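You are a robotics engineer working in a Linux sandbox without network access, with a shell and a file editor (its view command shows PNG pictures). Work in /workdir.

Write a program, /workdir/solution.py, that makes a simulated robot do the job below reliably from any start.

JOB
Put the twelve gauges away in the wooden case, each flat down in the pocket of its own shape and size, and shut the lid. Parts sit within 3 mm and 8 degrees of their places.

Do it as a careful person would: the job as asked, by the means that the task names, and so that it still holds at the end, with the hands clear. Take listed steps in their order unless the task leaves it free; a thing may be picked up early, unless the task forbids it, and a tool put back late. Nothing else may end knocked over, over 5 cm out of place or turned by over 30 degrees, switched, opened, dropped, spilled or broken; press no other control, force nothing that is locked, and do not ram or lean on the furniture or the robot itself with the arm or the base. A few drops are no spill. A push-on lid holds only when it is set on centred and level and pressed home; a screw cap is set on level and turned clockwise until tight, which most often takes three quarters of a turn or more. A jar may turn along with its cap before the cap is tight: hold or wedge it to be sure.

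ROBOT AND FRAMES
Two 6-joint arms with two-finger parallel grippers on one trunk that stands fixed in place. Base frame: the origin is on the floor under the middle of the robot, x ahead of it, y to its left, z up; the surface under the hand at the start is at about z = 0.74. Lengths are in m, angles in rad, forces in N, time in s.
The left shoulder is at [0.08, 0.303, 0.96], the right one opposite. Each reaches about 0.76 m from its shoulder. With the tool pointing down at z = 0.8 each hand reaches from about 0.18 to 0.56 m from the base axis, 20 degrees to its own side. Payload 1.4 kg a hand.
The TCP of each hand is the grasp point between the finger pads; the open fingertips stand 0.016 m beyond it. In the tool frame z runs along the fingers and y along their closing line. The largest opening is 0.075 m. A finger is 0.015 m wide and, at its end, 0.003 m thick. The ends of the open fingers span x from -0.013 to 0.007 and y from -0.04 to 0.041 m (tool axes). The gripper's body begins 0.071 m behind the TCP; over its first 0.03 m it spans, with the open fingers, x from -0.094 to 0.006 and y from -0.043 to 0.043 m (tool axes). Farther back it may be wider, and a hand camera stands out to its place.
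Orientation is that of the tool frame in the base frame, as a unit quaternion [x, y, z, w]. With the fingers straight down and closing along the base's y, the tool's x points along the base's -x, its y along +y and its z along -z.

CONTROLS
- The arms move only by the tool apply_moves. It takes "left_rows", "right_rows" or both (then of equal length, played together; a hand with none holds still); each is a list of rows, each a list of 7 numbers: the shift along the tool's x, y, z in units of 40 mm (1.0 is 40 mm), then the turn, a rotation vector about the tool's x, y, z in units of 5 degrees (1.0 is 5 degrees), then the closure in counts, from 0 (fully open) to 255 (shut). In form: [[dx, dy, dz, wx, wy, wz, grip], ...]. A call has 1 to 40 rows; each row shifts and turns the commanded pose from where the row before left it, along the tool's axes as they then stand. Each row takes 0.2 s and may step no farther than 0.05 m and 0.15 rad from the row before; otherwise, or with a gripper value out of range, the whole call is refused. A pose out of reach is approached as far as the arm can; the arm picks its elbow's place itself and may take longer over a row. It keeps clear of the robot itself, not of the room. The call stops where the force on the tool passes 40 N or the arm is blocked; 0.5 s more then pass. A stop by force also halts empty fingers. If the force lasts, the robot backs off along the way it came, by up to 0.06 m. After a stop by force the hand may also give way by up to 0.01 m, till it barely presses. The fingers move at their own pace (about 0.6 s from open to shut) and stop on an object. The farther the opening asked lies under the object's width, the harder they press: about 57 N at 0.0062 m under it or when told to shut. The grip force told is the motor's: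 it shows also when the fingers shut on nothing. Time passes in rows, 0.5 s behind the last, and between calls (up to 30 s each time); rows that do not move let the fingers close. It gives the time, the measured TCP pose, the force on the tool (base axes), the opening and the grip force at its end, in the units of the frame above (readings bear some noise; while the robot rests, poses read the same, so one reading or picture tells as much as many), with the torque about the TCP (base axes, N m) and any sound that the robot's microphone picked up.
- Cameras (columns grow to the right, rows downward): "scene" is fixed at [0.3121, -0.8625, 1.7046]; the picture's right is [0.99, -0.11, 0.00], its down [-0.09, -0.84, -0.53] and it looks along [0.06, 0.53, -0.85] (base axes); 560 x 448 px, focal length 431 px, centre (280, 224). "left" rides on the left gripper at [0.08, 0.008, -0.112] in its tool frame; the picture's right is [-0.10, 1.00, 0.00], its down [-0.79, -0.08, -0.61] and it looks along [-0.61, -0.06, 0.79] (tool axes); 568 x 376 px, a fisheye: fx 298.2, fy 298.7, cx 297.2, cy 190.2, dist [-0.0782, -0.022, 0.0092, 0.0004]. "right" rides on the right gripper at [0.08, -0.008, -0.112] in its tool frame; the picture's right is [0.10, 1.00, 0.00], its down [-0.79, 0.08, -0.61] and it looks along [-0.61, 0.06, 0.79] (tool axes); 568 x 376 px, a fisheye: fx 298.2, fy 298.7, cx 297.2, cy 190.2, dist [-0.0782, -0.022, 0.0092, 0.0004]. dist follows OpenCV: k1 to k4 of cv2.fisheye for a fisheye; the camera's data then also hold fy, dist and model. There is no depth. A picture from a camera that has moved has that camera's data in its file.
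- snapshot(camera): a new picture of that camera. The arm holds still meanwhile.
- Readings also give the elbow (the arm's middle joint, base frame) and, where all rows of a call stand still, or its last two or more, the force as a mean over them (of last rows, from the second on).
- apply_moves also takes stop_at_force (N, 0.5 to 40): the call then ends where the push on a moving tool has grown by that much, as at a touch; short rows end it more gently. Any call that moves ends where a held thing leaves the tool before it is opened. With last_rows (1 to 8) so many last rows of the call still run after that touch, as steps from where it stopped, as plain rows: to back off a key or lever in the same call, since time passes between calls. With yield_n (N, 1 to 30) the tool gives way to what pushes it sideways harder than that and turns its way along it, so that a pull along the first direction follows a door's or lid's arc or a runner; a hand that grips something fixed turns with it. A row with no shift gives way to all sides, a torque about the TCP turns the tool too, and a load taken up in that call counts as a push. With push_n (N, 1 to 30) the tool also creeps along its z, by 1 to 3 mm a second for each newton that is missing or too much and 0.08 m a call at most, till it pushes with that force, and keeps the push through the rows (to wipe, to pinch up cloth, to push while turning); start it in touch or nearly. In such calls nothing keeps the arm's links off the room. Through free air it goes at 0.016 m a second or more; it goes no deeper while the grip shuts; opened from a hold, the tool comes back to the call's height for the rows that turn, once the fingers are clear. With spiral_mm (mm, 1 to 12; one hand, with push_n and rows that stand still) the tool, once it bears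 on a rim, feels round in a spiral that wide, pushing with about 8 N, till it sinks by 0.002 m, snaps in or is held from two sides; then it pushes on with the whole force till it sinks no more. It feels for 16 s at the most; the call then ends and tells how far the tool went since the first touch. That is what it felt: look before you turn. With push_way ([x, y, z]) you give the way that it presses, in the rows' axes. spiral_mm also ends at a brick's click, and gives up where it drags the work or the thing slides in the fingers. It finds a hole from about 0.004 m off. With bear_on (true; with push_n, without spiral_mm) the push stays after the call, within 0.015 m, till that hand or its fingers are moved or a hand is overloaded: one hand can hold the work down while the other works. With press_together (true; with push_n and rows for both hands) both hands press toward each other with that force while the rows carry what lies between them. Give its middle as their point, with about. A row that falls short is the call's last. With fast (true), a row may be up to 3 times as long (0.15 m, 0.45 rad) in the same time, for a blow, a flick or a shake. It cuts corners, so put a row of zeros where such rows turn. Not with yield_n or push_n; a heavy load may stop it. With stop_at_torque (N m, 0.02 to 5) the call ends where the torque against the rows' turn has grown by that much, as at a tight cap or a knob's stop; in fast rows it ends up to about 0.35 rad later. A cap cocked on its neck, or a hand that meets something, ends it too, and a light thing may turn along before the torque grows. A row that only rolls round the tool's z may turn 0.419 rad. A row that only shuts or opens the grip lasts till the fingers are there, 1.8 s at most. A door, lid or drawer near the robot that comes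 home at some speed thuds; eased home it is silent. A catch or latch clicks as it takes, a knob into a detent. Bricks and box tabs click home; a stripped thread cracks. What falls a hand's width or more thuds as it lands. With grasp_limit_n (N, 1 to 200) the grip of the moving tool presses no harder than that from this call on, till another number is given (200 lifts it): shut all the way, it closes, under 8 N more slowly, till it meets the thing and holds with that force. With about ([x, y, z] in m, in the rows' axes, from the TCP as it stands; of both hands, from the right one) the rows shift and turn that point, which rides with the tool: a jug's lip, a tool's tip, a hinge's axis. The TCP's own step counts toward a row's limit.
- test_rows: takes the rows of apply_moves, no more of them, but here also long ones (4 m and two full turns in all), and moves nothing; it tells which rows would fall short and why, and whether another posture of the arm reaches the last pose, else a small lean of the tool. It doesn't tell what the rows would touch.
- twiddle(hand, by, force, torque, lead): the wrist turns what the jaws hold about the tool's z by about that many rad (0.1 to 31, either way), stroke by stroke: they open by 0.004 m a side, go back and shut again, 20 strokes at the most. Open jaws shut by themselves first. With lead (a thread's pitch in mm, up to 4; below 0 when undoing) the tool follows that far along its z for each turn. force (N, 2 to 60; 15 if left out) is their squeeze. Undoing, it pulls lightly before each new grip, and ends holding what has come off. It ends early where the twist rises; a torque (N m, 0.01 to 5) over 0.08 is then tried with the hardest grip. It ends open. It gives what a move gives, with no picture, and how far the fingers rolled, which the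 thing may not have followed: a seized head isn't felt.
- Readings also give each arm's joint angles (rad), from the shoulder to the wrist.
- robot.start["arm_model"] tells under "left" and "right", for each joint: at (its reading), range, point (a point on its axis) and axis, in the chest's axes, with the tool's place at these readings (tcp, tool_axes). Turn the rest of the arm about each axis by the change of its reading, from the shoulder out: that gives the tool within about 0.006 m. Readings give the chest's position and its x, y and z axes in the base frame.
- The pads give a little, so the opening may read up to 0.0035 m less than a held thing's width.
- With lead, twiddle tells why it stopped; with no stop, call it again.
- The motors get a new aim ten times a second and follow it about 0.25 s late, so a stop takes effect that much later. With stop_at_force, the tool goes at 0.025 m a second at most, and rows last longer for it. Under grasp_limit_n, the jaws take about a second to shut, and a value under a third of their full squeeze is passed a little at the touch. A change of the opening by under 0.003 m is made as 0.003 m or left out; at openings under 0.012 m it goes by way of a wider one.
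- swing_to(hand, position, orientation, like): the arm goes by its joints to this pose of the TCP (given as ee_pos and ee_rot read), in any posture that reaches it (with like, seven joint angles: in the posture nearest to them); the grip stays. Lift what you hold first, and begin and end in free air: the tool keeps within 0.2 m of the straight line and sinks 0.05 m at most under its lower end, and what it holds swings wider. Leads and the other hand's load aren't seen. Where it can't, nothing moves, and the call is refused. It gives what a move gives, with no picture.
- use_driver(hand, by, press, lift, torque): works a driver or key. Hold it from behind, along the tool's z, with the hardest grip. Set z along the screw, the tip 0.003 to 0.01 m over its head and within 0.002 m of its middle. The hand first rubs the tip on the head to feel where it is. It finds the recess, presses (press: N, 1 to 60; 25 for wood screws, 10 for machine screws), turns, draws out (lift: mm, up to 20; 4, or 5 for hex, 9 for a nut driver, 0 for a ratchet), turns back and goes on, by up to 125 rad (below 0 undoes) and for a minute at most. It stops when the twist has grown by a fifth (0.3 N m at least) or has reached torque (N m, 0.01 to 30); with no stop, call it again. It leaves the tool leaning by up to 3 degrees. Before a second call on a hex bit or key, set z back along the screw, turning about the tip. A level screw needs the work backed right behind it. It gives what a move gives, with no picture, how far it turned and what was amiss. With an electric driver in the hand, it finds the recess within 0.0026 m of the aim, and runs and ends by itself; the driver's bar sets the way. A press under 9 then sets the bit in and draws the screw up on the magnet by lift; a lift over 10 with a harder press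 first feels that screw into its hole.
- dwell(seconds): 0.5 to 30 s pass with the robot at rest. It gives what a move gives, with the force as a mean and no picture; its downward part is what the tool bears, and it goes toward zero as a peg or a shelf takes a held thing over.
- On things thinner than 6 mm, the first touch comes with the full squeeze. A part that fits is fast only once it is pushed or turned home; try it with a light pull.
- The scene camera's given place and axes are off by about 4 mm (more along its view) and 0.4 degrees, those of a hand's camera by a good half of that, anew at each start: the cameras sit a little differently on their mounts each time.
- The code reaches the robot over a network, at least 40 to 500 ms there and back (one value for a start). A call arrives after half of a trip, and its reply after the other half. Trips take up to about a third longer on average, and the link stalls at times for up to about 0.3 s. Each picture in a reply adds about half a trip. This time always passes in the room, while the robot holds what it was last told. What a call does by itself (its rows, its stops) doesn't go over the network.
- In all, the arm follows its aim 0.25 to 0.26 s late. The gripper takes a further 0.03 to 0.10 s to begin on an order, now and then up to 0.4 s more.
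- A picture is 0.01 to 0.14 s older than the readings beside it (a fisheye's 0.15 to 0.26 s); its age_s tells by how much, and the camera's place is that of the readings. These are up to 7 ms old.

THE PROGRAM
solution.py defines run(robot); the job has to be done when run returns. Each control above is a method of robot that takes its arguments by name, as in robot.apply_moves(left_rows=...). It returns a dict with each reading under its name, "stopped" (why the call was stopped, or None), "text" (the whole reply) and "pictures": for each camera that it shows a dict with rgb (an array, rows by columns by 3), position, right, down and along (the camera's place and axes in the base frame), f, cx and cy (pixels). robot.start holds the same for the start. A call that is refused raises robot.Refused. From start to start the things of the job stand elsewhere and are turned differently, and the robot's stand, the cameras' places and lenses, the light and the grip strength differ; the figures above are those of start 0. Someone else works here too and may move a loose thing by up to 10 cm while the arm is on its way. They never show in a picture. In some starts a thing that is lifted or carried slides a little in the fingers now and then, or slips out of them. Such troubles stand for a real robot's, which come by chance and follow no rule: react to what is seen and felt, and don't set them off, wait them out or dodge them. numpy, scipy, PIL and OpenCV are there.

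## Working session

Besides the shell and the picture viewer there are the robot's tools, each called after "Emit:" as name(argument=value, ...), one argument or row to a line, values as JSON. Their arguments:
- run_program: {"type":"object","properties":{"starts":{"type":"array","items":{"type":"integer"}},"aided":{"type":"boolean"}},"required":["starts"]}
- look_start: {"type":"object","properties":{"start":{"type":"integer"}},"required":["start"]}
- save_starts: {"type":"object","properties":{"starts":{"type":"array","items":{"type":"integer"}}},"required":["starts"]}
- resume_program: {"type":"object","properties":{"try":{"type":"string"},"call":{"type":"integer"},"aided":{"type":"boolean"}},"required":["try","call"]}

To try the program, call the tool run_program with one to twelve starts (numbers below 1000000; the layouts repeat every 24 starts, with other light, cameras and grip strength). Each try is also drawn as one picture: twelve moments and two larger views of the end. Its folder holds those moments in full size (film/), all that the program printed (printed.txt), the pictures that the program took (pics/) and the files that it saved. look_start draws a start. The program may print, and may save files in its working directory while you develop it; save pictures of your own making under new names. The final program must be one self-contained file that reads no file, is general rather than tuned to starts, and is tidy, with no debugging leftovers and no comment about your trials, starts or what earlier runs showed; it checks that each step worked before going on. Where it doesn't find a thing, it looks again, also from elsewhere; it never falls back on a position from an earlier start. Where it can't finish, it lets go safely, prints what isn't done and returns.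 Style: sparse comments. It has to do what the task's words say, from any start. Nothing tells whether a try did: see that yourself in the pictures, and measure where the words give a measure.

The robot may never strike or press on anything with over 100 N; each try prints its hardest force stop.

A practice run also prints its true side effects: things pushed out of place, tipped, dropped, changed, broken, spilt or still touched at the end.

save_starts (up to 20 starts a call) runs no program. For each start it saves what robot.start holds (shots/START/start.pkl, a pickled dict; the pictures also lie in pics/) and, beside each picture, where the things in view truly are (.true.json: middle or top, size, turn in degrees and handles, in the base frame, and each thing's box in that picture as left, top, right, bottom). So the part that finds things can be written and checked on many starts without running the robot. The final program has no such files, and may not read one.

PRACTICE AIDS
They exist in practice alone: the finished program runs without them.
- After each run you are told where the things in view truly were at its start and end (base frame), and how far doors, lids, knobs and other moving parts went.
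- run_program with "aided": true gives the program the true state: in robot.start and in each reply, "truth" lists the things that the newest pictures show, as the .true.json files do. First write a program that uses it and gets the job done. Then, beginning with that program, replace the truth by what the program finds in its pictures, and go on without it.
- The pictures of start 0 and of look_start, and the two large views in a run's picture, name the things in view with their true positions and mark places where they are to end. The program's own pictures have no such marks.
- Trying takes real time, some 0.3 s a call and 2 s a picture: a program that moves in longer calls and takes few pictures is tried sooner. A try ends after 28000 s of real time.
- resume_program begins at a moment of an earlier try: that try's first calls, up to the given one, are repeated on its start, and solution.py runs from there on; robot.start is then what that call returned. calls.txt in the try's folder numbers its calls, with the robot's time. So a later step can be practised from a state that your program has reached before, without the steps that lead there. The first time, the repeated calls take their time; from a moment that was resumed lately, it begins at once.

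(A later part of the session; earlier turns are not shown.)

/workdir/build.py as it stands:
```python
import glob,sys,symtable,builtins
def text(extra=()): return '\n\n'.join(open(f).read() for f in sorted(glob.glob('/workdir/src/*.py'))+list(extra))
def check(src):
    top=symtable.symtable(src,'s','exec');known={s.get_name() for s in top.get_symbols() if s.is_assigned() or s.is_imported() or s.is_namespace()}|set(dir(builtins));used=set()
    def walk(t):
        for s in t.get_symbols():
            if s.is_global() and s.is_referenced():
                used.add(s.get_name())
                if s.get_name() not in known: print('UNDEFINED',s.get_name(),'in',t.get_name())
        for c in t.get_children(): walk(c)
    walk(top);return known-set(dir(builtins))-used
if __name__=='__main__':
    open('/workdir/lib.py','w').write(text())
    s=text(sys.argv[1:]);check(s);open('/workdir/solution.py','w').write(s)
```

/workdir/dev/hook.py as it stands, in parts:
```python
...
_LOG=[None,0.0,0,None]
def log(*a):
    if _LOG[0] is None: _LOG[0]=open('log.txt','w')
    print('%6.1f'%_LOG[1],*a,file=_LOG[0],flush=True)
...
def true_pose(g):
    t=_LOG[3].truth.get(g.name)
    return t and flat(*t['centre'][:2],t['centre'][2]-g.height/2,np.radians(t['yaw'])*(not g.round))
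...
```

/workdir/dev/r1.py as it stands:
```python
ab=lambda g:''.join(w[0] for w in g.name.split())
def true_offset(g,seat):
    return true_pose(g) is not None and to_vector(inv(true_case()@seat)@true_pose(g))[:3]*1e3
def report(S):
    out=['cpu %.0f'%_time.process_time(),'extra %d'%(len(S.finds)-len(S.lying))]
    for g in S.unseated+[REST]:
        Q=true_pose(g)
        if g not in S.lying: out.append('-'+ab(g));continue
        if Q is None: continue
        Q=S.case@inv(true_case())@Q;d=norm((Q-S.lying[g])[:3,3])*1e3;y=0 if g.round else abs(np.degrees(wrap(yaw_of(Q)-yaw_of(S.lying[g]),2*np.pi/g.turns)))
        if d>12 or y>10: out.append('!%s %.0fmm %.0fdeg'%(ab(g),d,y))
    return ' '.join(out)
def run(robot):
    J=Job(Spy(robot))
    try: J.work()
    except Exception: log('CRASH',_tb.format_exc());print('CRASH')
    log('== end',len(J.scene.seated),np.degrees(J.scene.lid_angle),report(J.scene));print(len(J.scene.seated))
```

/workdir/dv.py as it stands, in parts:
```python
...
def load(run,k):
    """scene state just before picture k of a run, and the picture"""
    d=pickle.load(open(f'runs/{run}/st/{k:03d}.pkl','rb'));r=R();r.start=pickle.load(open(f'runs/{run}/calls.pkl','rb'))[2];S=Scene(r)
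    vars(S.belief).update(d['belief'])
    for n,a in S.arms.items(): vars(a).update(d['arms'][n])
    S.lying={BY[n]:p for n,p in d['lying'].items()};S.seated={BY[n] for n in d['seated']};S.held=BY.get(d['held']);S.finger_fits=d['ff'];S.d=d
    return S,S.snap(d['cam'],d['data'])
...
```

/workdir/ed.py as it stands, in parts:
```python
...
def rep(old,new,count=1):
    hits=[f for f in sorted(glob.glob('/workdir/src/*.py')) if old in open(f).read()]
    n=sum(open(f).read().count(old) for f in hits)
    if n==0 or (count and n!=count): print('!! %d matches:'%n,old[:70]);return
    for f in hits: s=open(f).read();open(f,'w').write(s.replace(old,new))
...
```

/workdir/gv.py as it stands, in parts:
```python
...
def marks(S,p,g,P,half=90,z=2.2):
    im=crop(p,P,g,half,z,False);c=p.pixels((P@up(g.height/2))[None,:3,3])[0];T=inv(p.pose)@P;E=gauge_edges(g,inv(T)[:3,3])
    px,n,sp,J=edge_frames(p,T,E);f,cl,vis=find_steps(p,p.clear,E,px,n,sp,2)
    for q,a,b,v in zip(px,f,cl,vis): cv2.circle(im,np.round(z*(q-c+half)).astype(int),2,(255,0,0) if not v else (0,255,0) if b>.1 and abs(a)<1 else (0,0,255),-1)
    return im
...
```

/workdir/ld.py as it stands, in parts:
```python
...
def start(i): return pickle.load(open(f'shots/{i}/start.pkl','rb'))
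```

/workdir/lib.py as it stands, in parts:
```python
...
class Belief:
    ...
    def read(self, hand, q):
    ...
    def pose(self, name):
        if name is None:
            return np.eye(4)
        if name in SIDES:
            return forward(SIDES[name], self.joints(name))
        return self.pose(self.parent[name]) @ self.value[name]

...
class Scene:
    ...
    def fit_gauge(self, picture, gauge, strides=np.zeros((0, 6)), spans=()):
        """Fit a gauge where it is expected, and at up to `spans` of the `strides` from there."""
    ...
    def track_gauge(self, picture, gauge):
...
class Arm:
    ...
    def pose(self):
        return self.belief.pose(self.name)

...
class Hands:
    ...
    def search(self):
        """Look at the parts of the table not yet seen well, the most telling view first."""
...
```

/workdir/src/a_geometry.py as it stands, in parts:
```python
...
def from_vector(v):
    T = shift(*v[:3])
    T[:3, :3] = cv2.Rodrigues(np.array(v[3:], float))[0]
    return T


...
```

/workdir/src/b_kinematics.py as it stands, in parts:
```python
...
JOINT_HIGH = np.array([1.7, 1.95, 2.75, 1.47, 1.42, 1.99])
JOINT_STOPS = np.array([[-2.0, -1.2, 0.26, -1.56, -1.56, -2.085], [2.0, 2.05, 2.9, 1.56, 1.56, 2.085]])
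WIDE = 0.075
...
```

```bash
cd /workdir && cat src/d_vision.py src/d_vision2.py
```

```text
# ---------------------------------------------------------------- pictures

TABLE_COLOUR = np.array([160, 172, 180], np.float32)
# z, back edge and thickness of a finger at its sections
FINGER = ((0.015, -0.004, 0.003), (-0.011, -0.023, 0.0075), (-0.048, -0.049, 0.023), (-0.064, -0.058, 0.0255))


def hand_hulls(side, opening):
    half = opening / 2
    sections = [corners((back, half, z), (0.006, half + thick, z)) for z, back, thick in FINGER]
    finger = [np.vstack(pair) for pair in zip(sections, sections[1:])]
    rack = corners((-0.03, half - 0.033, -0.074), (0.006, half + 0.025, -0.064)) * [1, side, 1]
    body = corners((-0.04, -0.043, -0.11), (-0.001, 0.043, -0.07))
    return finger + [part * [1, -1, 1] for part in finger] + [rack, body]


def camera_pose(data):
    T = shift(*data["position"])
    T[:3, :3] = Rotation.from_matrix(np.array([data["right"], data["down"], data["along"]]).T).as_matrix()
    return T


def sample(image, pixels):
    table = pixels.reshape(len(pixels), -1, 2).astype(np.float32)
    return cv2.remap(image, table, None, cv2.INTER_LINEAR).reshape(pixels.shape[:-1] + image.shape[2:])


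def disc(radius):
    return cv2.getStructuringElement(cv2.MORPH_ELLIPSE, (2 * radius + 1, 2 * radius + 1))


def is_felt(c):
    return (c[..., 0] > 2.1 * c[..., 1] + 3) & (c[..., 1] - c[..., 2] < 0.1 * c[..., 0] + 2)


def is_table(c):
    r, g, b = np.moveaxis(c / TABLE_COLOUR, -1, 0)
    return (b > 0.87 * r) & (b > 0.92 * g) & (r + b > 1.83 * g) & (g > 0.4)


class Picture:
    def __init__(self, camera, data):
        self.camera = camera
        self.rgb = data["rgb"].astype(np.float32)
        self.focal = np.array([data["f"], data.get("fy", data["f"])])
        self.centre = np.array([data["cx"], data["cy"]]) - 0.5
        self.dist = data.get("dist")
        self.pose = camera_pose(data)
        rows, columns = np.indices(self.rgb.shape[:2])
        self.clear = np.zeros(rows.shape, np.uint8)
        self.clear[2:-2, 2:-2] = 1
        if self.dist is not None:
            self.clear[np.hypot(columns - self.centre[0], rows - self.centre[1]) > 0.955 * data["f"]] = 0

    def edges(self):
        return edge_maps(self)

    def bend(self, angle):
        if self.dist is None:
            return np.tan(np.minimum(angle, 1.3))
        return angle * np.polyval([*self.dist[::-1], 1], np.minimum(angle, 1.4) ** 2)

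    def project(self, points):
        across = norm(points[..., :2]) + 1e-12
        scale = self.bend(np.arctan2(across, points[..., 2])) / across
        return points[..., :2] * scale[..., None] * self.focal + self.centre

    def pixels(self, points):
        return self.project(carry(inv(self.pose), points))

    def ground(self, pixels, height):
        """Where the rays through pixels meet a level plane."""
        across = (pixels - self.centre) / self.focal
        angles = np.linspace(0, 1.3, 400)
        angle = np.interp(norm(across), self.bend(angles), angles)[..., None]
        rays = np.concatenate([unit(across) * np.sin(angle), np.cos(angle)], -1) @ self.pose[:3, :3].T
        return self.pose[:3, 3] + rays * (height - self.pose[2, 3]) / np.minimum(rays[..., 2:], -1e-3)

    def balance(self):
        """Take out cast and exposure, going by the pale table top ahead of the robot."""
        pixels = self.pixels(np.stack(grid(np.arange(0.22, 0.8, 0.01), np.arange(-0.55, 0.5, 0.01), TABLE), -1))[None]
        colours = sample(cv2.blur(self.rgb, (5, 5)), pixels)[sample(self.clear, pixels) > 0]
        colours = colours[(colours[:, 2] > 0.7 * colours[:, 0]) & (colours[:, 2] > 60)]
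        if len(colours) > 100:
            self.rgb *= TABLE_COLOUR / np.median(colours[colours[:, 2] >= np.median(colours[:, 2])], 0)

    def without(self, hulls, margin=3):
        """Mask of the clear pixels outside the given convex bodies."""
        hidden = np.zeros_like(self.clear)
        for hull in hulls:
            local = carry(inv(self.pose), hull)
            local = local[local[:, 2] > -0.3 * norm(local)]
            if len(local) > 2:
                cv2.fillConvexPoly(hidden, cv2.convexHull(self.project(local).round().astype(np.int32)), 1)
        return self.clear & (1 - cv2.dilate(hidden, disc(margin)))


# ---------------------------------------------------------------- edge models
# A row holds a piece's middle, half its span, the colour step from its left to its right (zero: any) and a weight.

ANY, TO_LIGHT, TO_FELT = np.array([[0, 0, 0], [0.4, 0.4, 0.4], [1, -0.7, 0]])
TO_WOOD, TO_TABLE, TO_FRAME = np.array([[-0.3, 1, 0], [-0.3, 0, 1], [0.6, -0.4, -0.8]])


def pieces(starts, ends, length, step=ANY, weights=1.0):
    counts = np.maximum(np.round(norm(ends - starts) / length), 1).astype(int) * (np.asarray(weights) > 0)
    which = np.repeat(np.arange(len(starts)), counts)
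    span = (ends - starts)[which] / counts[which, None]
    place = np.arange(len(which)) - (np.cumsum(counts) - counts)[which] + 0.5
    return np.c_[starts[which] + place[:, None] * span, 0.42 * span, np.tile(step, (len(which), 1)),
                 np.broadcast_to(weights, len(starts))[which]]


def raised(outline, z):
    return np.c_[outline, np.full(len(outline), z)]


def loop(outline, z, length, step=ANY, weights=1.0):
    return pieces(raised(outline, z), raised(np.roll(outline, -1, 0), z), length, step, weights)


def widened(outline, by):
    after = normals_of(outline)
    before = np.roll(after, 1, 0)
    return outline + by * (before + after) / (1 + np.sum(before * after, 1))[:, None]


def open_hand_edges(side):
    inner = [[-36.8, 38.6, -24], [-28.6, 38.6, -10], [-11.3, 38.6, 14]]
    outer = [[6, 41.1, 12], [6, 45.15, -11], [6, 52.15, -28], [6, 58.9, -44]]
    rack, heel = [[6, 11.5, -63.8], [6, 25.5, -63.8]], [[0, 66, -60], [-20, 66, -60]]
    body = [[-1, 1, -70.7], [-1, 21, -70.7]]
    lines = [(np.array(line) * [1, s, 1])[::s] / 1000
             for s, more in ((side, [rack]), (-side, [heel, body])) for line in [inner, outer] + more]
    return np.vstack([pieces(line[1:], line[:-1], 0.003, TO_LIGHT, 0.3) for line in lines])


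LABELS = np.array([
    [-116.38, -85.03, 7.29, 5.66], [-103.31, -85.53, 13.65, 4.45], [-30.65, -85.06, 16.32, 5.61],
    [-12.42, -85.52, 14.29, 4.47], [36.53, -85.08, 6.24, 5.78], [49.42, -85.52, 14.31, 4.5],
    [115.86, -84.92, 14.73, 6.13], [-112.46, -39.03, 37.9, 5.57], [-26.15, -33.63, 28.93, 5.55],
    [45.83, -28.05, 29.04, 5.6], [115.95, -26.24, 36.82, 5.58], [-112.39, 43.79, 38.67, 4.84],
    [-36.2, 47.28, 38.73, 5.74], [36.02, 50.46, 38.9, 5.73], [114.02, 48.94, 36.14, 5.95]]) / 1000
FELT = rectangle(0.31284, 0.19234)


def pocket_outline(gauge):
    outline = gauge.outline * (0.89 if gauge.shape == "ball" else 1.0)
    return widened(outline, PLAY - 0.00005) * (1.006 if gauge.round else 1.0) + gauge.pocket


FELT_EDGES = loop(FELT, -0.0001, 0.012, TO_WOOD)
INSERT_EDGES = np.vstack(
    [loop(pocket_outline(gauge), INSERT, 0.008, TO_FELT) for gauge in GAUGES]
    + [loop(polygon(gauge.bore - 0.0027, 14)[::-1] + gauge.pocket, INSERT, 0.008, TO_FELT)
       for gauge in GAUGES if gauge.bore]
    + [loop(rectangle(*box[2:])[::-1] + box[:2], -0.0013, 0.01, TO_WOOD, 0.5) for box in LABELS])


def case_edges(eye):
    outline = rectangle(0.3298, 0.2098)
    facing = np.sum(normals_of(outline) * (eye[:2] - outline), 1) > 0
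    return np.vstack([FELT_EDGES, INSERT_EDGES, loop(outline, -0.0005, 0.012, TO_TABLE, ~facing * [1, 1, 0, 1]),
                      loop(rectangle(0.329, 0.209), -0.0293, 0.012, TO_TABLE, 0.3 * facing)])


def prism_edges(outline, low, high, eye, length, smooth=False):
    """Outline pieces count in full, those between two visible faces by half."""
    squareness = np.sum(normals_of(outline) * (eye[:2] - outline), 1) / norm(eye)
    facing, plain = squareness > 0, squareness > 0.12
    parts = [loop(outline, z, length, ANY, np.where(facing, 0.5 * plain, 1) if seen else 1.0 * facing)
             for z, seen in ((high, eye[2] > high), (low, eye[2] < low))]
    upright = (facing != np.roll(facing, 1)) + (0 if smooth else 0.5) * (plain & np.roll(plain, 1))
    return np.vstack(parts + [pieces(raised(outline, low), raised(outline, high), length, ANY, upright)])


def gauge_edges(gauge, eye):
    if gauge.shape == "ball":
        sight = eye - [0, 0, gauge.radius]
        near = gauge.radius / norm(sight)
        across = unit(np.cross(sight, [0.01, 0.02, 1]))
        axes = np.array([across, np.cross(unit(sight), across), unit(sight)])
        rim = gauge.radius * (raised(polygon(1.003 * np.sqrt(1 - near ** 2), 32), near) @ axes + [0, 0, 1])
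        return pieces(rim, np.roll(rim, -1, 0), 1.0)
    edges = prism_edges(gauge.outline * (1.006 if gauge.round else 1), 0, gauge.height, eye, 0.006, gauge.round)
    if gauge.shape == "vee":
        groove = np.array([[[x, y, 0.028], [x, 0, 0.0172]] for x in (-0.022, 0.022) for y in (-0.011, 0.011)])
        open_to_eye = eye[2] - 0.0172 > np.sign(groove[:, 0, 1]) * eye[1]
        edges = np.vstack([edges[(edges[:, 2] < 0.0279) | (np.abs(edges[:, 1]) > 0.011)],
                           pieces(groove[:, 0], groove[:, 1], 0.006, ANY, 0.7 * open_to_eye)])
    if gauge.bore:
        bore = polygon(1.006 * gauge.bore, 24)
        through = norm(bore + (eye[:2] - bore) * gauge.height / eye[2]) < gauge.bore - 0.002
        edges = np.vstack([edges, loop(bore, gauge.height, 1.0, ANY, 0.5), loop(bore, 0, 1.0, ANY, 0.7 * through)])
    return edges


BALL = np.vstack([raised(polygon(np.cos(angle), 12), np.sin(angle)) for angle in np.arange(-3, 4) / 2])


def gauge_hull(gauge):
    if gauge.shape == "ball":
        return gauge.radius * (BALL + [0, 0, 1])
    return np.vstack([raised(gauge.outline, 0), raised(gauge.outline, gauge.height)])


def lid_edges(eye):
    """The outline of the frame, of its window and of its tab."""
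    parts = [prism_edges(rectangle(0.05, 0.017) - [0, 0.2205], 0.011, 0.017, eye, 0.01)]
    for size, sense in (((0.33, 0.21), -1), ((0.313, 0.193), 1)):
        outline = rectangle(*size) - [0, 0.107]
        wall_seen = sense * np.sum(normals_of(outline) * (eye[:2] - outline), 1) < 0
        for z, face_seen in ((0.0, eye[2] < 0), (0.04, eye[2] > 0.04)):
            edges = loop(outline, z, 0.012, sense * np.sign(eye[2] - z) * TO_FRAME, 1.0 * (wall_seen != face_seen))
            other_face = edges[:, :3] + (eye - edges[:, :3]) * (0.04 - 2 * z) / (eye[2] - z)
            parts.append(edges[(sense < 0) | (inset(outline, other_face) > 0)])
    return np.vstack(parts)


def lid_hulls():
    outline = raised(rectangle(0.321, 0.201) - [0, 0.107], 0.02)
    rails = pieces(outline, np.roll(outline, -1, 0), 0.055)
    halves = np.abs(rails[:, 3:6]) * 1.2 + [0.0045, 0.0045, 0.02]
    return [corners(at - half, at + half) for at, half in zip(rails[:, :3], halves)] + [corners(*TAB_BOX)]


# ---------------------------------------------------------------- fitting

def edge_frames(picture, T, edges):
    """Pixels, normals and half spans of pieces, and how each moves along its normal with the pose."""
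    points = edges[:, :3]
    pixels = picture.project(carry(T, points + 1e-5 * np.eye(4, 3)[:, None]))
    slopes = (pixels[:3] - pixels[3]) / 1e-5
    spans = np.einsum("kni,nk->ni", slopes, edges[:, 3:6])
    normals = unit(spans)[:, ::-1] * [-1, 1]
    pull = np.einsum("kni,ni->nk", slopes, normals)
    return pixels[3], normals, spans, np.c_[pull, np.cross(points, pull)]


def find_steps(picture, mask, edges, pixels, normals, spans, reach):
    """For each piece: how far off the best colour step lies, how clear it is, and whether it could be seen."""
    offsets = np.arange(-reach - 2, reach + 2.01, 0.5)
    across = pixels[:, None] + offsets[:, None] * normals[:, None]
    spots = across[:, :, None] + np.linspace(-1, 1, 7)[:, None] * spans[:, None, None]
    colour = sample(picture.rgb, spots).mean(2)
    free = sample(mask, spots[:, 4:-4, ::3]).min(2) > 0
    change = colour[:, 4:] - colour[:, :-4]
    rise = np.where(edges[:, 6:9].any(1)[:, None], np.einsum("nkc,nc->nk", change, edges[:, 6:9]),
                    0.6 * norm(2 * change - change.mean(2, keepdims=True)))
    peak = rise[:, 2:-2]
    strength = peak / (3 + 0.05 * colour[:, 4:-4].max(2)) * ((peak >= rise[:, 1:-3]) & (peak > rise[:, 3:-1]) & free)
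    best = np.argmax(np.minimum(strength, 3 + 0.1 * strength) * (strength > 0.8)
                     * np.exp(-(offsets[4:-4] / reach) ** 2), 1)
    rows = np.arange(len(edges))
    before, at, after = (rise[rows, best + k] for k in (1, 2, 3))
    clarity = np.clip((strength[rows, best] - 0.8) / 1.5, 0, 1)
    found = offsets[best + 4] + 0.25 * (before - after) / np.minimum(before - 2 * at + after, -1e-6)
    visible = free[:, free.shape[1] // 2]
    return found * (clarity > 0), clarity * visible, visible


@dataclass
class Fit:
    deviation: np.ndarray
    root: np.ndarray
    evidence: np.ndarray
    matched: float
    visible: float

    @property
    def share(self):
        return self.matched / max(self.visible, 1e-9)

    @property
    def score(self):
        return self.matched - 0.35 * self.visible


def fit_edges(picture, mask, model, T, prior, reaches, deviation=np.zeros(6)):
    """Move a model, expected at T in the camera with covariance `prior`, onto the picture's edges."""
    stiffness = np.linalg.inv(prior + 1e-12 * np.eye(6))
    for reach in reaches:
        now = T @ from_vector(deviation)
        edges = model(inv(now)[:3, 3])
        pixels, normals, spans, J = edge_frames(picture, now, edges)
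        found, clarity, visible = find_steps(picture, mask, edges, pixels, normals, spans, reach)
        step = np.zeros(6)
        for tolerance in reach * np.array([0.8, 0.5, 0.35, 0.3, 0.3]):
            weights = 2 * clarity * edges[:, 9] / (1 + ((found - J @ step) / tolerance) ** 2) ** 2
            information = J.T @ (J * weights[:, None])
            step = np.linalg.solve(information + stiffness, J.T @ (weights * found) - stiffness @ deviation)
        deviation = to_vector(from_vector(deviation) @ from_vector(step))
    misses = found - J @ step
    root = np.linalg.cholesky(information + 1e-3 * np.eye(6)).T
    evidence = root @ deviation + np.linalg.solve(root.T, J.T @ (weights * misses))
    return Fit(deviation, root, evidence, np.sum(edges[:, 9] * (clarity > 0.1) * (np.abs(misses) < 1.0)),
               np.sum(edges[:, 9] * visible))


def felt_votes(picture, mask):
    """+1 on the red insert, below zero on what cannot be it, 0 where the view is blocked."""
    smooth = cv2.GaussianBlur(picture.rgb, (0, 0), 1)
    felt = cv2.morphologyEx(is_felt(smooth).astype(np.uint8), cv2.MORPH_OPEN, disc(1))
    felt = cv2.morphologyEx(felt, cv2.MORPH_CLOSE, disc(7)) > 0
    return (np.where(felt, 1, np.where(is_table(smooth), -1, -0.4)) * mask).astype(np.float32)


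def fit_felt(picture, votes, T, prior, deviation):
    """Rough pose of the case from the border of the red region."""
    stiffness = np.linalg.inv(prior + 1e-12 * np.eye(6))
    for reach in (60, 40, 25, 14):
        pixels, normals, _, J = edge_frames(picture, T @ from_vector(deviation), FELT_EDGES)
        offsets = np.arange(-reach, reach + 1)
        profile = sample(votes, pixels[:, None] + offsets[:, None] * normals[:, None])
        best, rows = np.clip(np.argmax(np.cumsum(profile, 1), 1), 4, 2 * reach - 4), np.arange(len(J))
        sure = (profile[rows, best - 2] > 0.5) & (profile[rows, best + 2] < -0.2) & (profile[rows, best + 4] < -0.2)
        step = np.zeros(6)
        for tolerance in reach * np.array([1, 0.5, 0.25, 0.15]):
            weights = 0.1 * sure / (1 + ((offsets[best] - J @ step) / tolerance) ** 2) ** 2
            step = np.linalg.solve(J.T @ (J * weights[:, None]) + stiffness,
                                   J.T @ (weights * offsets[best]) - stiffness @ deviation)
        deviation = to_vector(from_vector(deviation) @ from_vector(step))
    return deviation


CELL = 0.005
FLOOR = np.stack(np.meshgrid(np.arange(0.0, 1.1, CELL), np.arange(-1.0, 1.0, CELL), indexing="ij"), -1)


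def seen_from_above(picture, image, height):
    return sample(image, picture.pixels(np.dstack([FLOOR, np.full(FLOOR.shape[:2], height)])))


def guess_case(votes):
    """Pose of the case, but for a half turn, from votes on the plane of its rim."""
    best = -np.inf, None
    cells = np.stack(np.meshgrid(*[np.arange(-40, 41) * CELL] * 2, indexing="ij"), -1)
    for yaw in np.radians(np.arange(0, 180, 4)):
        inside = np.all(np.abs(cells @ rot(2, yaw)[:2, :2]) < FELT[2], -1).astype(np.float32)
        score = cv2.filter2D(votes, -1, inside, borderType=cv2.BORDER_CONSTANT)
        if score.max() > best[0]:
            best = score.max(), flat(*FLOOR.reshape(-1, 2)[score.argmax()], RIM, yaw)
    return best[1]
# ---------------------------------------------------------------- recognising gauges

BEARINGS, BORDER = 8, 200
FINISHES = ("black", "brass", "white", "steel")


def edge_maps(picture):
    """Strength of thin edges, evidence for an edge across each of some bearings, and the edges' own bearings."""
    smooth = cv2.GaussianBlur(picture.rgb, (0, 0), 0.8)
    vivid = 2.5 * smooth - 1.5 * smooth.mean(2, keepdims=True)
    gx, gy = cv2.Sobel(vivid, -1, 1, 0), cv2.Sobel(vivid, -1, 0, 1)
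    xx, xy, yy = (np.einsum("ijc,ijc->ij", a, b) for a, b in ((gx, gx), (gx, gy), (gy, gy)))
    bearing = np.arctan2(2 * xy, xx - yy) / 2
    size = 0.15 * np.sqrt(np.hypot(xx - yy, 2 * xy))
    here, across = np.dstack(np.indices(size.shape, np.float32)[::-1]), np.dstack([np.cos(bearing), np.sin(bearing)])
    near, far = ([sample(size, here + s * across) for s in (d, -d)] for d in (1, 3))
    strength = (size - np.minimum(*far)) * (size >= np.maximum(*near)) / (3 + 0.05 * smooth.max(2))
    maps = [np.clip((strength - 0.45) / 0.7, 0, 1)
            * np.clip(2 - np.abs(wrap(bearing - k * np.pi / BEARINGS, np.pi)) / 0.28, 0, 1) for k in range(BEARINGS)]
    return strength, np.array([np.minimum(3.3 * cv2.GaussianBlur(m, (0, 0), 1.1), 1) for m in maps]), bearing


def finish_maps(picture):
    """Evidence for each finish, from the colour beside that of the table nearby."""
    smooth = cv2.blur(picture.rgb, (3, 3))
    bare = is_table(smooth) & (cv2.dilate((picture.edges[0] > 0.9).astype(np.uint8), disc(5)) == 0)
    bare = bare.astype(np.float32)[..., None]
    nearby = (cv2.blur(smooth * bare, (61, 61)) + 0.01 * TABLE_COLOUR) / (cv2.blur(bare, (61, 61))[..., None] + 0.01)
    colour = smooth / nearby
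    light, warm = colour.mean(2), (colour[..., 0] - colour[..., 2]) / (colour[..., 0] + 0.1)
    distinct = np.maximum(np.maximum(np.abs(light - 0.97) / 0.15, np.abs(warm) / 0.06) - 1, -0.5)
    return np.clip([np.minimum((0.52 - light) / 0.15, (0.4 - warm) / 0.1),
                    np.maximum((warm - 0.31) / 0.12, np.minimum((light - 1.3) / 0.1, 0)),
                    np.min([(light - 0.72) / 0.15, (warm - 0.05) / 0.05, (0.38 - warm) / 0.1], 0),
                    np.min([(light - 0.3) / 0.1, (0.36 - warm) / 0.08, distinct], 0)], -1, 1)


def gauge_evidence(picture, mask):
    evidence = (np.concatenate([picture.edges[1] - 0.45, finish_maps(picture)]) * mask).astype(np.float32)
    return np.pad(evidence, ((0, 0), (BORDER, BORDER), (BORDER, BORDER)))


def silhouette(picture, gauge, pose):
    outline = cv2.convexHull(picture.pixels(carry(pose, gauge_hull(gauge))).round().astype(np.int32))
    return cv2.fillConvexPoly(np.zeros_like(picture.clear), outline, 1) > 0


@dataclass
class Match:
    gauge: Gauge
    pose: np.ndarray
    score: float
    share: float


def match_gauge(picture, evidence, gauge, spot, yaws, reach):
    """The best place for a gauge within `reach` pixels of a spot."""
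    stride, best = 1 + (reach > 6) + (reach > 40), (-np.inf,)
    windows = np.lib.stride_tricks.sliding_window_view(evidence, (2 * reach + 1,) * 2, (1, 2))[..., ::stride, ::stride]
    middle = np.array([spot]) + [0, 0, gauge.height / 2]
    centre = picture.pixels(middle)[0]
    for yaw in yaws:
        T = inv(picture.pose) @ flat(*spot, yaw)
        edges = gauge_edges(gauge, inv(T)[:3, 3])
        tails, heads = picture.project(carry(T, edges[:, :3] + np.multiply.outer([-1, 1], edges[:, 3:6])))
        bearings = np.round(np.arctan2(*(heads - tails).T * [[1], [-1]]) * BEARINGS / np.pi).astype(int) % BEARINGS
        lengths = edges[:, 9] * norm(heads - tails) * norm(T[:3, 3]) / picture.focal[0]
        rim, pixels = np.flatnonzero(edges[:, 9] == 1), (heads + tails) / 2
        inward = 0.82 if gauge.bore else np.resize([0.8, 0.45], len(rim))[:, None]
        pixels = np.vstack([pixels, centre + inward * (pixels[rim] - centre)])
        layers = np.r_[bearings, np.full(len(rim), BEARINGS + FINISHES.index(gauge.finish))]
        u, v = np.clip(np.round(pixels).astype(int) + BORDER - reach, 0, np.array(windows.shape[2:0:-1]) - 1).T
        scores = np.einsum("n,nij->ij", np.r_[lengths, 0.3 * lengths[rim]].astype(np.float32), windows[layers, v, u])
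        if scores.max() > best[0]:
            best = scores.max(), lengths.sum(), yaw, np.array(np.unravel_index(scores.argmax(), scores.shape)[::-1])
    score, length, yaw, offset = best
    spot = (*picture.ground(centre + stride * offset - reach, middle[0, 2])[:2], spot[2])
    if stride > 1 and score > 0:
        return match_gauge(picture, evidence, gauge, spot, [0] if gauge.round else yaw + np.array([-0.06, 0, 0.06]), 3)
    return Match(gauge, flat(*spot, yaw), score, score / length)


def edge_directions(picture, pixels):
    """The main directions, on the table, of the edges through some pixels."""
    bearing = picture.edges[2][pixels[:, 1], pixels[:, 0]]
    along = picture.ground(pixels + np.c_[-np.sin(bearing), np.cos(bearing)], TABLE) - picture.ground(pixels, TABLE)
    angles = np.radians(np.arange(180))
    votes = np.exp(-(wrap(np.arctan2(along[:, 1], along[:, 0]) - angles[:, None], np.pi) / 0.1) ** 2).sum(1)
    peaks = votes * (votes >= np.roll(votes, 1)) * (votes > np.roll(votes, -1))
    return angles[np.argsort(-peaks)[:3]]


def likely_yaws(gauge, directions):
    yaws = [0.0] if gauge.round else []
    for yaw in [] if gauge.round else np.add.outer(directions, np.arange(4) * np.pi / 2).ravel():
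        if np.all(np.abs(wrap(yaw - np.array(yaws), 2 * np.pi / gauge.turns)) > 0.06):
            yaws.append(yaw)
    return yaws


def on_rest(rest, point):
    return np.all(np.abs(carry(inv(rest), point[None])[0, :2]) < REST.outline[2])


def recognise(picture, evidence, busy, wanted):
    """For each thing that stands out from the table, the gauges it may be, best first."""
    count, labels = cv2.connectedComponents(cv2.dilate(busy, disc(3)))
    rows, columns = np.nonzero(busy)
    matches = []
    for label in range(1, count):
        pixels = np.c_[columns, rows][labels[rows, columns] == label]
        centre, size, _ = cv2.minAreaRect(pixels)
        spot = picture.ground(np.array(centre), TABLE + 0.014) - [0, 0, 0.014]
        sight = picture.pose[:3, 3] - spot
        scale = picture.focal[0] / norm(sight)
        if min(size) < 0.008 * scale or not 0.018 < max(size) / scale < 0.33 or sight[2] < 0.35 * norm(sight):
            continue
        reach = int(min(max(0.02 * scale, max(size) / 2 - 0.012 * scale, 7), 130))
        directions = edge_directions(picture, pixels)
        matches += [match_gauge(picture, evidence, gauge, spot, likely_yaws(gauge, directions), reach)
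                    for gauge in wanted if gauge is not REST or max(size) > 0.06 * scale]
    things, shapes = [], []
    for match in sorted(matches, key=lambda m: -m.score):
        if match.share < 0.1:
            continue
        shape = silhouette(picture, match.gauge, match.pose)
        rivals = [thing for thing, other in zip(things, shapes) if np.sum(shape & other) > 0.3 * np.sum(shape)]
        if match.gauge.shape == "ball" and match.share > 0.4 and any(thing[0].gauge is REST for thing in rivals):
            middle = (match.pose @ up(match.gauge.radius))[None, :3, 3]
            spot = picture.ground(picture.pixels(middle)[0], middle[0, 2] + 0.01) - [0, 0, match.gauge.radius]
            if any(on_rest(thing[0].pose, spot) for thing in rivals if thing[0].gauge is REST):
                match = match_gauge(picture, evidence, match.gauge, spot, [0], 3)
            rivals = [thing for thing in rivals if thing[0].gauge is not REST]
        if rivals and norm((rivals[0][0].pose - match.pose)[:2, 3]) < 0.02:
            rivals[0].append(match)
        elif not rivals and match.share > 0.25:
            things.append([match])
            shapes.append(shape)
    return things
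```

```bash
cd /workdir && cat ld.py dv.py gv.py ed.py t10lib.py | cut -c1-260; python3 -c "
import pickle
s=pickle.load(open('shots/0/start.pkl','rb'));m=s['arm_model'];print(type(m),m.keys());print(str(m['left'])[:900])"
```

```text
import json,pickle,numpy as np
def truth(i):
    T={}
    for c in ('scene','left','right'):
        for t in json.load(open(f'shots/{i}/pics/000_{c}.true.json'))['things']: T[t['name']]=t
    return T
def start(i): return pickle.load(open(f'shots/{i}/start.pkl','rb'))
import os;os.environ['OPENBLAS_NUM_THREADS']='1'
from lib import *;from mont import mont
import pickle,glob,sys,time
cv2.setNumThreads(1);np.set_printoptions(linewidth=200,suppress=True,precision=1)
BY={g.name:g for g in GAUGES}
try: BY[REST.name]=REST
except NameError: pass
class R: pass
def load(run,k):
    """scene state just before picture k of a run, and the picture"""
    d=pickle.load(open(f'runs/{run}/st/{k:03d}.pkl','rb'));r=R();r.start=pickle.load(open(f'runs/{run}/calls.pkl','rb'))[2];S=Scene(r)
    vars(S.belief).update(d['belief'])
    for n,a in S.arms.items(): vars(a).update(d['arms'][n])
    S.lying={BY[n]:p for n,p in d['lying'].items()};S.seated={BY[n] for n in d['seated']};S.held=BY.get(d['held']);S.finger_fits=d['ff'];S.d=d
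    return S,S.snap(d['cam'],d['data'])
def tpose(d,g):
    t=d['truth'].get(g.name);return t and flat(*t['centre'][:2],t['centre'][2]-g.height/2,np.radians(t['yaw'])*(not g.round))
def crop(p,P,g,half=70,z=4,draw=True,gamma=.6):
    c=p.pixels((P@up(g.height/2))[None,:3,3])[0];M=np.array([[z,0,z*(half-c[0])],[0,z,z*(half-c[1])]])
    im=cv2.warpAffine((255*(p.rgb.clip(0,255)/255)**gamma).astype(np.uint8),M,(int(2*half*z),)*2,flags=cv2.INTER_CUBIC)[...,::-1].copy()
    if draw:
        for q in p.pixels(carry(P,gauge_edges(g,(inv(P)@p.pose)[:3,3])[:,:3])): cv2.circle(im,np.round(M@[*q,1]).astype(int),1,(0,255,0),-1)
    return im
def npics(run): return len(glob.glob(f'runs/{run}/st/*.pkl'))
if __name__=='__main__':
    ims=[]
    for a in sys.argv[1:]:
        if '_' in a: run=a;continue
        S,p=load(run,int(a));im=p.rgb.clip(0,255).astype(np.uint8)[...,::-1].copy();cv2.putText(im,run+' '+a,(4,14),0,.45,(0,255,255));ims.append(im)
    mont(ims,min(3,len(ims)),'v/m.png')
"""gv.py run k k run k : crops round the tracked gauge, with fit (green matched, red unmatched)"""
from dv import *
def marks(S,p,g,P,half=90,z=2.2):
    im=crop(p,P,g,half,z,False);c=p.pixels((P@up(g.height/2))[None,:3,3])[0];T=inv(p.pose)@P;E=gauge_edges(g,inv(T)[:3,3])
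    px,n,sp,J=edge_frames(p,T,E);f,cl,vis=find_steps(p,p.clear,E,px,n,sp,2)
    for q,a,b,v in zip(px,f,cl,vis): cv2.circle(im,np.round(z*(q-c+half)).astype(int),2,(255,0,0) if not v else (0,255,0) if b>.1 and abs(a)<1 else (0,0,255),-1)
    return im
if __name__=='__main__':
    ims=[]
    for a in sys.argv[1:]:
        if '_' in a: run=a;continue
        S,p=load(run,int(a));S.track_case(p);P=S.belief.pose('gauge');g=S.held or min(S.lying,key=lambda g:norm((S.lying[g]-P)[:3,3]))
        f=S.fit_gauge(p,g);im=marks(S,p,g,P@from_vector(f.deviation));cv2.putText(im,'%s %s %d/%d'%(run,a,f.matched,f.visible),(4,14),0,.5,(0,255,255));ims.append(im)
    mont(ims,min(4,len(ims)),'v/m.png')
import glob
def rep(old,new,count=1):
    hits=[f for f in sorted(glob.glob('/workdir/src/*.py')) if old in open(f).read()]
    n=sum(open(f).read().count(old) for f in hits)
    if n==0 or (count and n!=count): print('!! %d matches:'%n,old[:70]);return
    for f in hits: s=open(f).read();open(f,'w').write(s.replace(old,new))
def cut(a,b,new):
    """replace from a up to (not including) b; b None = end of file"""
    hits=[f for f in sorted(glob.glob('/workdir/src/*.py')) if a in open(f).read()]
    if len(hits)!=1: print('!! %d files:'%len(hits),a[:70]);return
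    s=open(hits[0]).read();i=s.index(a);j=len(s) if b is None else s.index(b,i+1);open(hits[0],'w').write(s[:i]+new+s[j:])
import os;os.environ['OPENBLAS_NUM_THREADS']='1'
from lib import *;from ld import *
import time
def alltruth(i):
    T=truth(i)
    if i+24<40:
        for k,t in truth(i+24).items(): T.setdefault(k,t)
    return T
def grasps(g):
    yaws=np.arange(24)*np.pi/12 if g.round else np.arange(6)*np.pi/3+np.pi/6 if g.turns==6 else np.arange(2*g.turns)*np.pi/g.turns
    y,t,b=grid(yaws,np.radians(np.arange(-30,66,5)),np.radians([-30,-15,0,15,30]) if g.shape=='ball' else [0])
    G=shift(g.balance,0,g.radius if g.shape=='ball' else .02)@aim(y,t,b)
    w=np.ptp(g.outline@np.array([-np.sin(y),np.cos(y)]),axis=0);return G,w
def best(g,P,sol):
    G,w=grasps(g);T=P@G;out=[]
    for s in(1,-1):
        q=inverse(s,T);q2=inverse(s,up(.025)@T);ok=np.all((q>JOINT_LOW)&(q<JOINT_HIGH)&(q2>JOINT_LOW)&(q2<JOINT_HIGH),1)
        for ww in np.unique(w.round(3)):
            m=ok&(w.round(3)==ww)
            if m.any(): sp=Space(s,sol,min(WIDE,ww+.016));ok[m]=(sp.clearance(q[m])>.003)&(sp.clearance(q2[m])>.003)
        out.append(int(np.degrees(lean_of(T[ok]).min())+.5) if ok.any() else 99)
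    return out
<class 'dict'> dict_keys(['left', 'right'])
{'at': [-0.1501, 0.13788, 0.0, 1.75493, 1.26571, 1.57952, -0.1405], 'range': [[-2.58309, 3.01942], [-1.53589, 2.05949], [0.0, 0.0], [0.03491, 3.05433], [-1.53589, 1.53589], [0.03491, 3.10669], [-2.05949, 2.05949]], 'point': [[0.06, 0.3, -0.0409], [0.0798, 0.303, 0.0], [0.0798, 0.303, 0.0], [0.1156, 0.3084, 0.2615], [0.3642, 0.346, 0.2409], [0.402, 0.3518, 0.1662], [0.3623, 0.3461, 0.1316]], 'axis': [[0.0, 0.0, -1.0], [-0.1496, 0.9887, 0.0], [0.0, 0.0, 0.0], [-0.1496, 0.9887, 0.0], [-0.1496, 0.9887, 0.0], [0.9886, 0.1496, -0.0168], [0.0179, -0.006, 0.9998]], 'slides': [False, False, False, False, False, False, False], 'tcp': [0.316, 0.3464, 0.0014], 'tool_axes': [[-0.9998, -0.0096, 0.0179], [-0.0095, 0.9999, 0.0062], [-0.0179, 0.006, -0.9998]]}
```

```bash
cd /workdir && python3 - <<'E'
from ed import *
rep("JOINT_STOPS = np.array([[-2.0, -1.2, 0.26, -1.56, -1.56, -2.085], [2.0, 2.05, 2.9, 1.56, 1.56, 2.085]])","JOINT_STOPS = np.array([[-2.0, -1.2, 0.26, -1.53, -1.53, -2.053], [2.0, 2.05, 2.9, 1.53, 1.53, 2.053]])")
s=open('dv.py').read().replace("S.finger_fits=d['ff'];","S.finger_fits=d['ff'];S.table=d['table'];");open('dv.py','w').write(s)
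s=open('gv.py').read().replace("f=S.fit_gauge(p,g);im=marks(S,p,g,P@from_vector(f.deviation))","S.track_gauge(p,g);P=S.belief.pose('gauge');f=S.fit_gauge(p,g)[0];im=marks(S,p,g,P@from_vector(f.deviation))");open('gv.py','w').write(s)
s=open('dev/hook.py').read()
s=s.replace("    return true_pose(g) is not None and","    return true_pose(g) is not None and 'gauge case' in _LOG[3].truth and")
open('dev/hook.py','w').write(s)
E
cat > lg.py <<'E'
"""lg.py run [pattern] : the main lines of logs"""
import sys,glob,re
pat=sys.argv[2] if len(sys.argv)>2 else '==|TROUBLE|CRASH|STOPPED|REFUSED|TEXT|Error|File "'
for f in sorted(glob.glob(f'/workdir/runs/{sys.argv[1]}*/log.txt')):
    print('#',f.split('/')[-2])
    for l in open(f):
        if re.search(pat,l): print(re.sub(r' +',' ',l.rstrip())[:190])
E
python3 build.py dev/hook.py dev/r1.py
```

```text
(no output)
```

Emit:
run_program(
  starts=[7,22],
  aided=true,
)

```text
start 7: the program ran to its end; ended at 2033 s after 782 calls; force stops 0; side effects: none; picture: runs/012_start7/film.png
truly, at the start (base frame, m): gauge case middle [0.464, -0.075, 0.756], turned -100.0 degrees; long gauge block middle [0.325, 0.137, 0.752], turned -180.0 degrees; medium gauge block middle [0.518, -0.353, 0.752], turned -168.0 degrees; short gauge block middle [0.442, 0.383, 0.752], turned -101.0 degrees; vee block middle [0.262, -0.022, 0.754], turned 54.0 degrees; large ring gauge middle [0.402, -0.334, 0.752], turned 39.0 degrees; medium ring gauge middle [0.375, 0.253, 0.752], turned 41.0 degrees; small ring gauge middle [0.288, -0.414, 0.752], turned -58.0 degrees; hexagon gauge middle [0.297, 0.218, 0.752], turned 113.0 degrees; angle gauge middle [0.26, -0.232, 0.752], turned 20.0 degrees; large master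 sphere middle [0.369, 0.377, 0.761], turned 93.0 degrees; medium master sphere middle [0.224, 0.255, 0.757], turned -33.0 degrees; small master sphere middle [0.311, 0.333, 0.754], turned -107.0 degrees; sphere rest middle [0.48, 0.216, 0.746], turned -90.0 degrees
truly, at the end (base frame, m): gauge case middle [0.464, -0.075, 0.756], turned -100.0 degrees; long gauge block middle [0.417, 0.044, 0.772], turned -101.0 degrees; medium gauge block middle [0.401, -0.04, 0.772], turned -100.0 degrees; short gauge block middle [0.389, -0.107, 0.772], turned 80.0 degrees; vee block middle [0.381, -0.178, 0.774], turned 80.0 degrees; large ring gauge middle [0.479, 0.036, 0.772], turned 177.0 degrees; medium ring gauge middle [0.463, -0.049, 0.772], turned -43.0 degrees; small ring gauge middle [0.451, -0.119, 0.772], turned -9.0 degrees; hexagon gauge middle [0.444, -0.189, 0.772], turned 20.0 degrees; angle gauge middle [0.508, -0.201, 0.772], turned -100.0 degrees; large master sphere middle [0.552, 0.023, 0.78], turned 52.0 degrees; medium master sphere middle [0.538, -0.052, 0.778], turned -64.0 degrees; small master sphere middle [0.262, 0.023, 0.754], turned -89.0 degrees; sphere rest middle [0.48, 0.216, 0.746], turned -90.0 degrees; gauge case lid middle [0.464, -0.075, 0.798], turned to -0.0 degrees (shut 0.0, open 112.0)
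truly, parts that move: gauge case lid turns from 0 (shut) to 112 (open) degrees: 112 at the start, -0 to 112 on the way, -0 at the end
10

start 22: the program ran to its end; ended at 1039 s after 423 calls; force stops 4, the hardest at 44 N; side effects: g ring small is still touched; picture: runs/012_start22/film.png
truly, at the start (base frame, m): gauge case middle [0.419, -0.117, 0.756], turned -90.0 degrees; long gauge block middle [0.246, 0.057, 0.752], turned -23.0 degrees; medium gauge block middle [0.619, -0.219, 0.752], turned 92.0 degrees; short gauge block middle [0.652, -0.019, 0.752], turned 93.0 degrees; vee block middle [0.31, -0.454, 0.754], turned 73.0 degrees; large ring gauge middle [0.251, -0.339, 0.752], turned 137.0 degrees; medium ring gauge middle [0.229, 0.209, 0.752], turned -107.0 degrees; small ring gauge middle [0.27, -0.526, 0.752], turned -34.0 degrees; hexagon gauge middle [0.338, 0.345, 0.752], turned -96.0 degrees; angle gauge middle [0.252, -0.244, 0.752], turned -132.0 degrees; large master sphere middle [0.316, 0.254, 0.761], turned 150.0 degrees; medium master sphere middle [0.353, 0.168, 0.757], turned -112.0 degrees; small master sphere middle [0.401, 0.237, 0.754], turned -114.0 degrees; sphere rest middle [0.48, 0.216, 0.746], turned -90.0 degrees; gauge case lid middle [0.59, -0.117, 0.863], turned to 112.0 degrees (shut 0.0, open 112.0)
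truly, at the end (base frame, m): gauge case middle [0.417, -0.095, 0.756], turned -93.0 degrees; long gauge block middle [0.234, -0.079, 0.752], turned -90.0 degrees; medium gauge block middle [0.239, 0.061, 0.752], turned -87.0 degrees; short gauge block middle [0.652, -0.019, 0.752], turned 93.0 degrees; vee block middle [0.389, -0.356, 0.754], turned 26.0 degrees; large ring gauge middle [0.23, -0.334, 0.752], turned 142.0 degrees; medium ring gauge middle [0.252, -0.54, 0.752], turned -166.0 degrees; small ring gauge middle [0.251, -0.368, 1.006], turned 62.0 degrees; hexagon gauge middle [0.338, 0.345, 0.752], turned -96.0 degrees; angle gauge middle [0.252, -0.244, 0.752], turned -132.0 degrees; large master sphere middle [0.316, 0.254, 0.761], turned 150.0 degrees; medium master sphere middle [0.37, 0.144, 0.757], turned -144.0 degrees; small master sphere middle [0.401, 0.237, 0.754], turned -114.0 degrees; sphere rest middle [0.48, 0.216, 0.746], turned -90.0 degrees; gauge case lid middle [0.417, -0.095, 0.798], turned to -0.0 degrees (shut 0.0, open 112.0)
truly, parts that move: gauge case lid turns from 0 (shut) to 112 (open) degrees: 112 at the start, -0 to 112 on the way, -0 at the end
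0
```

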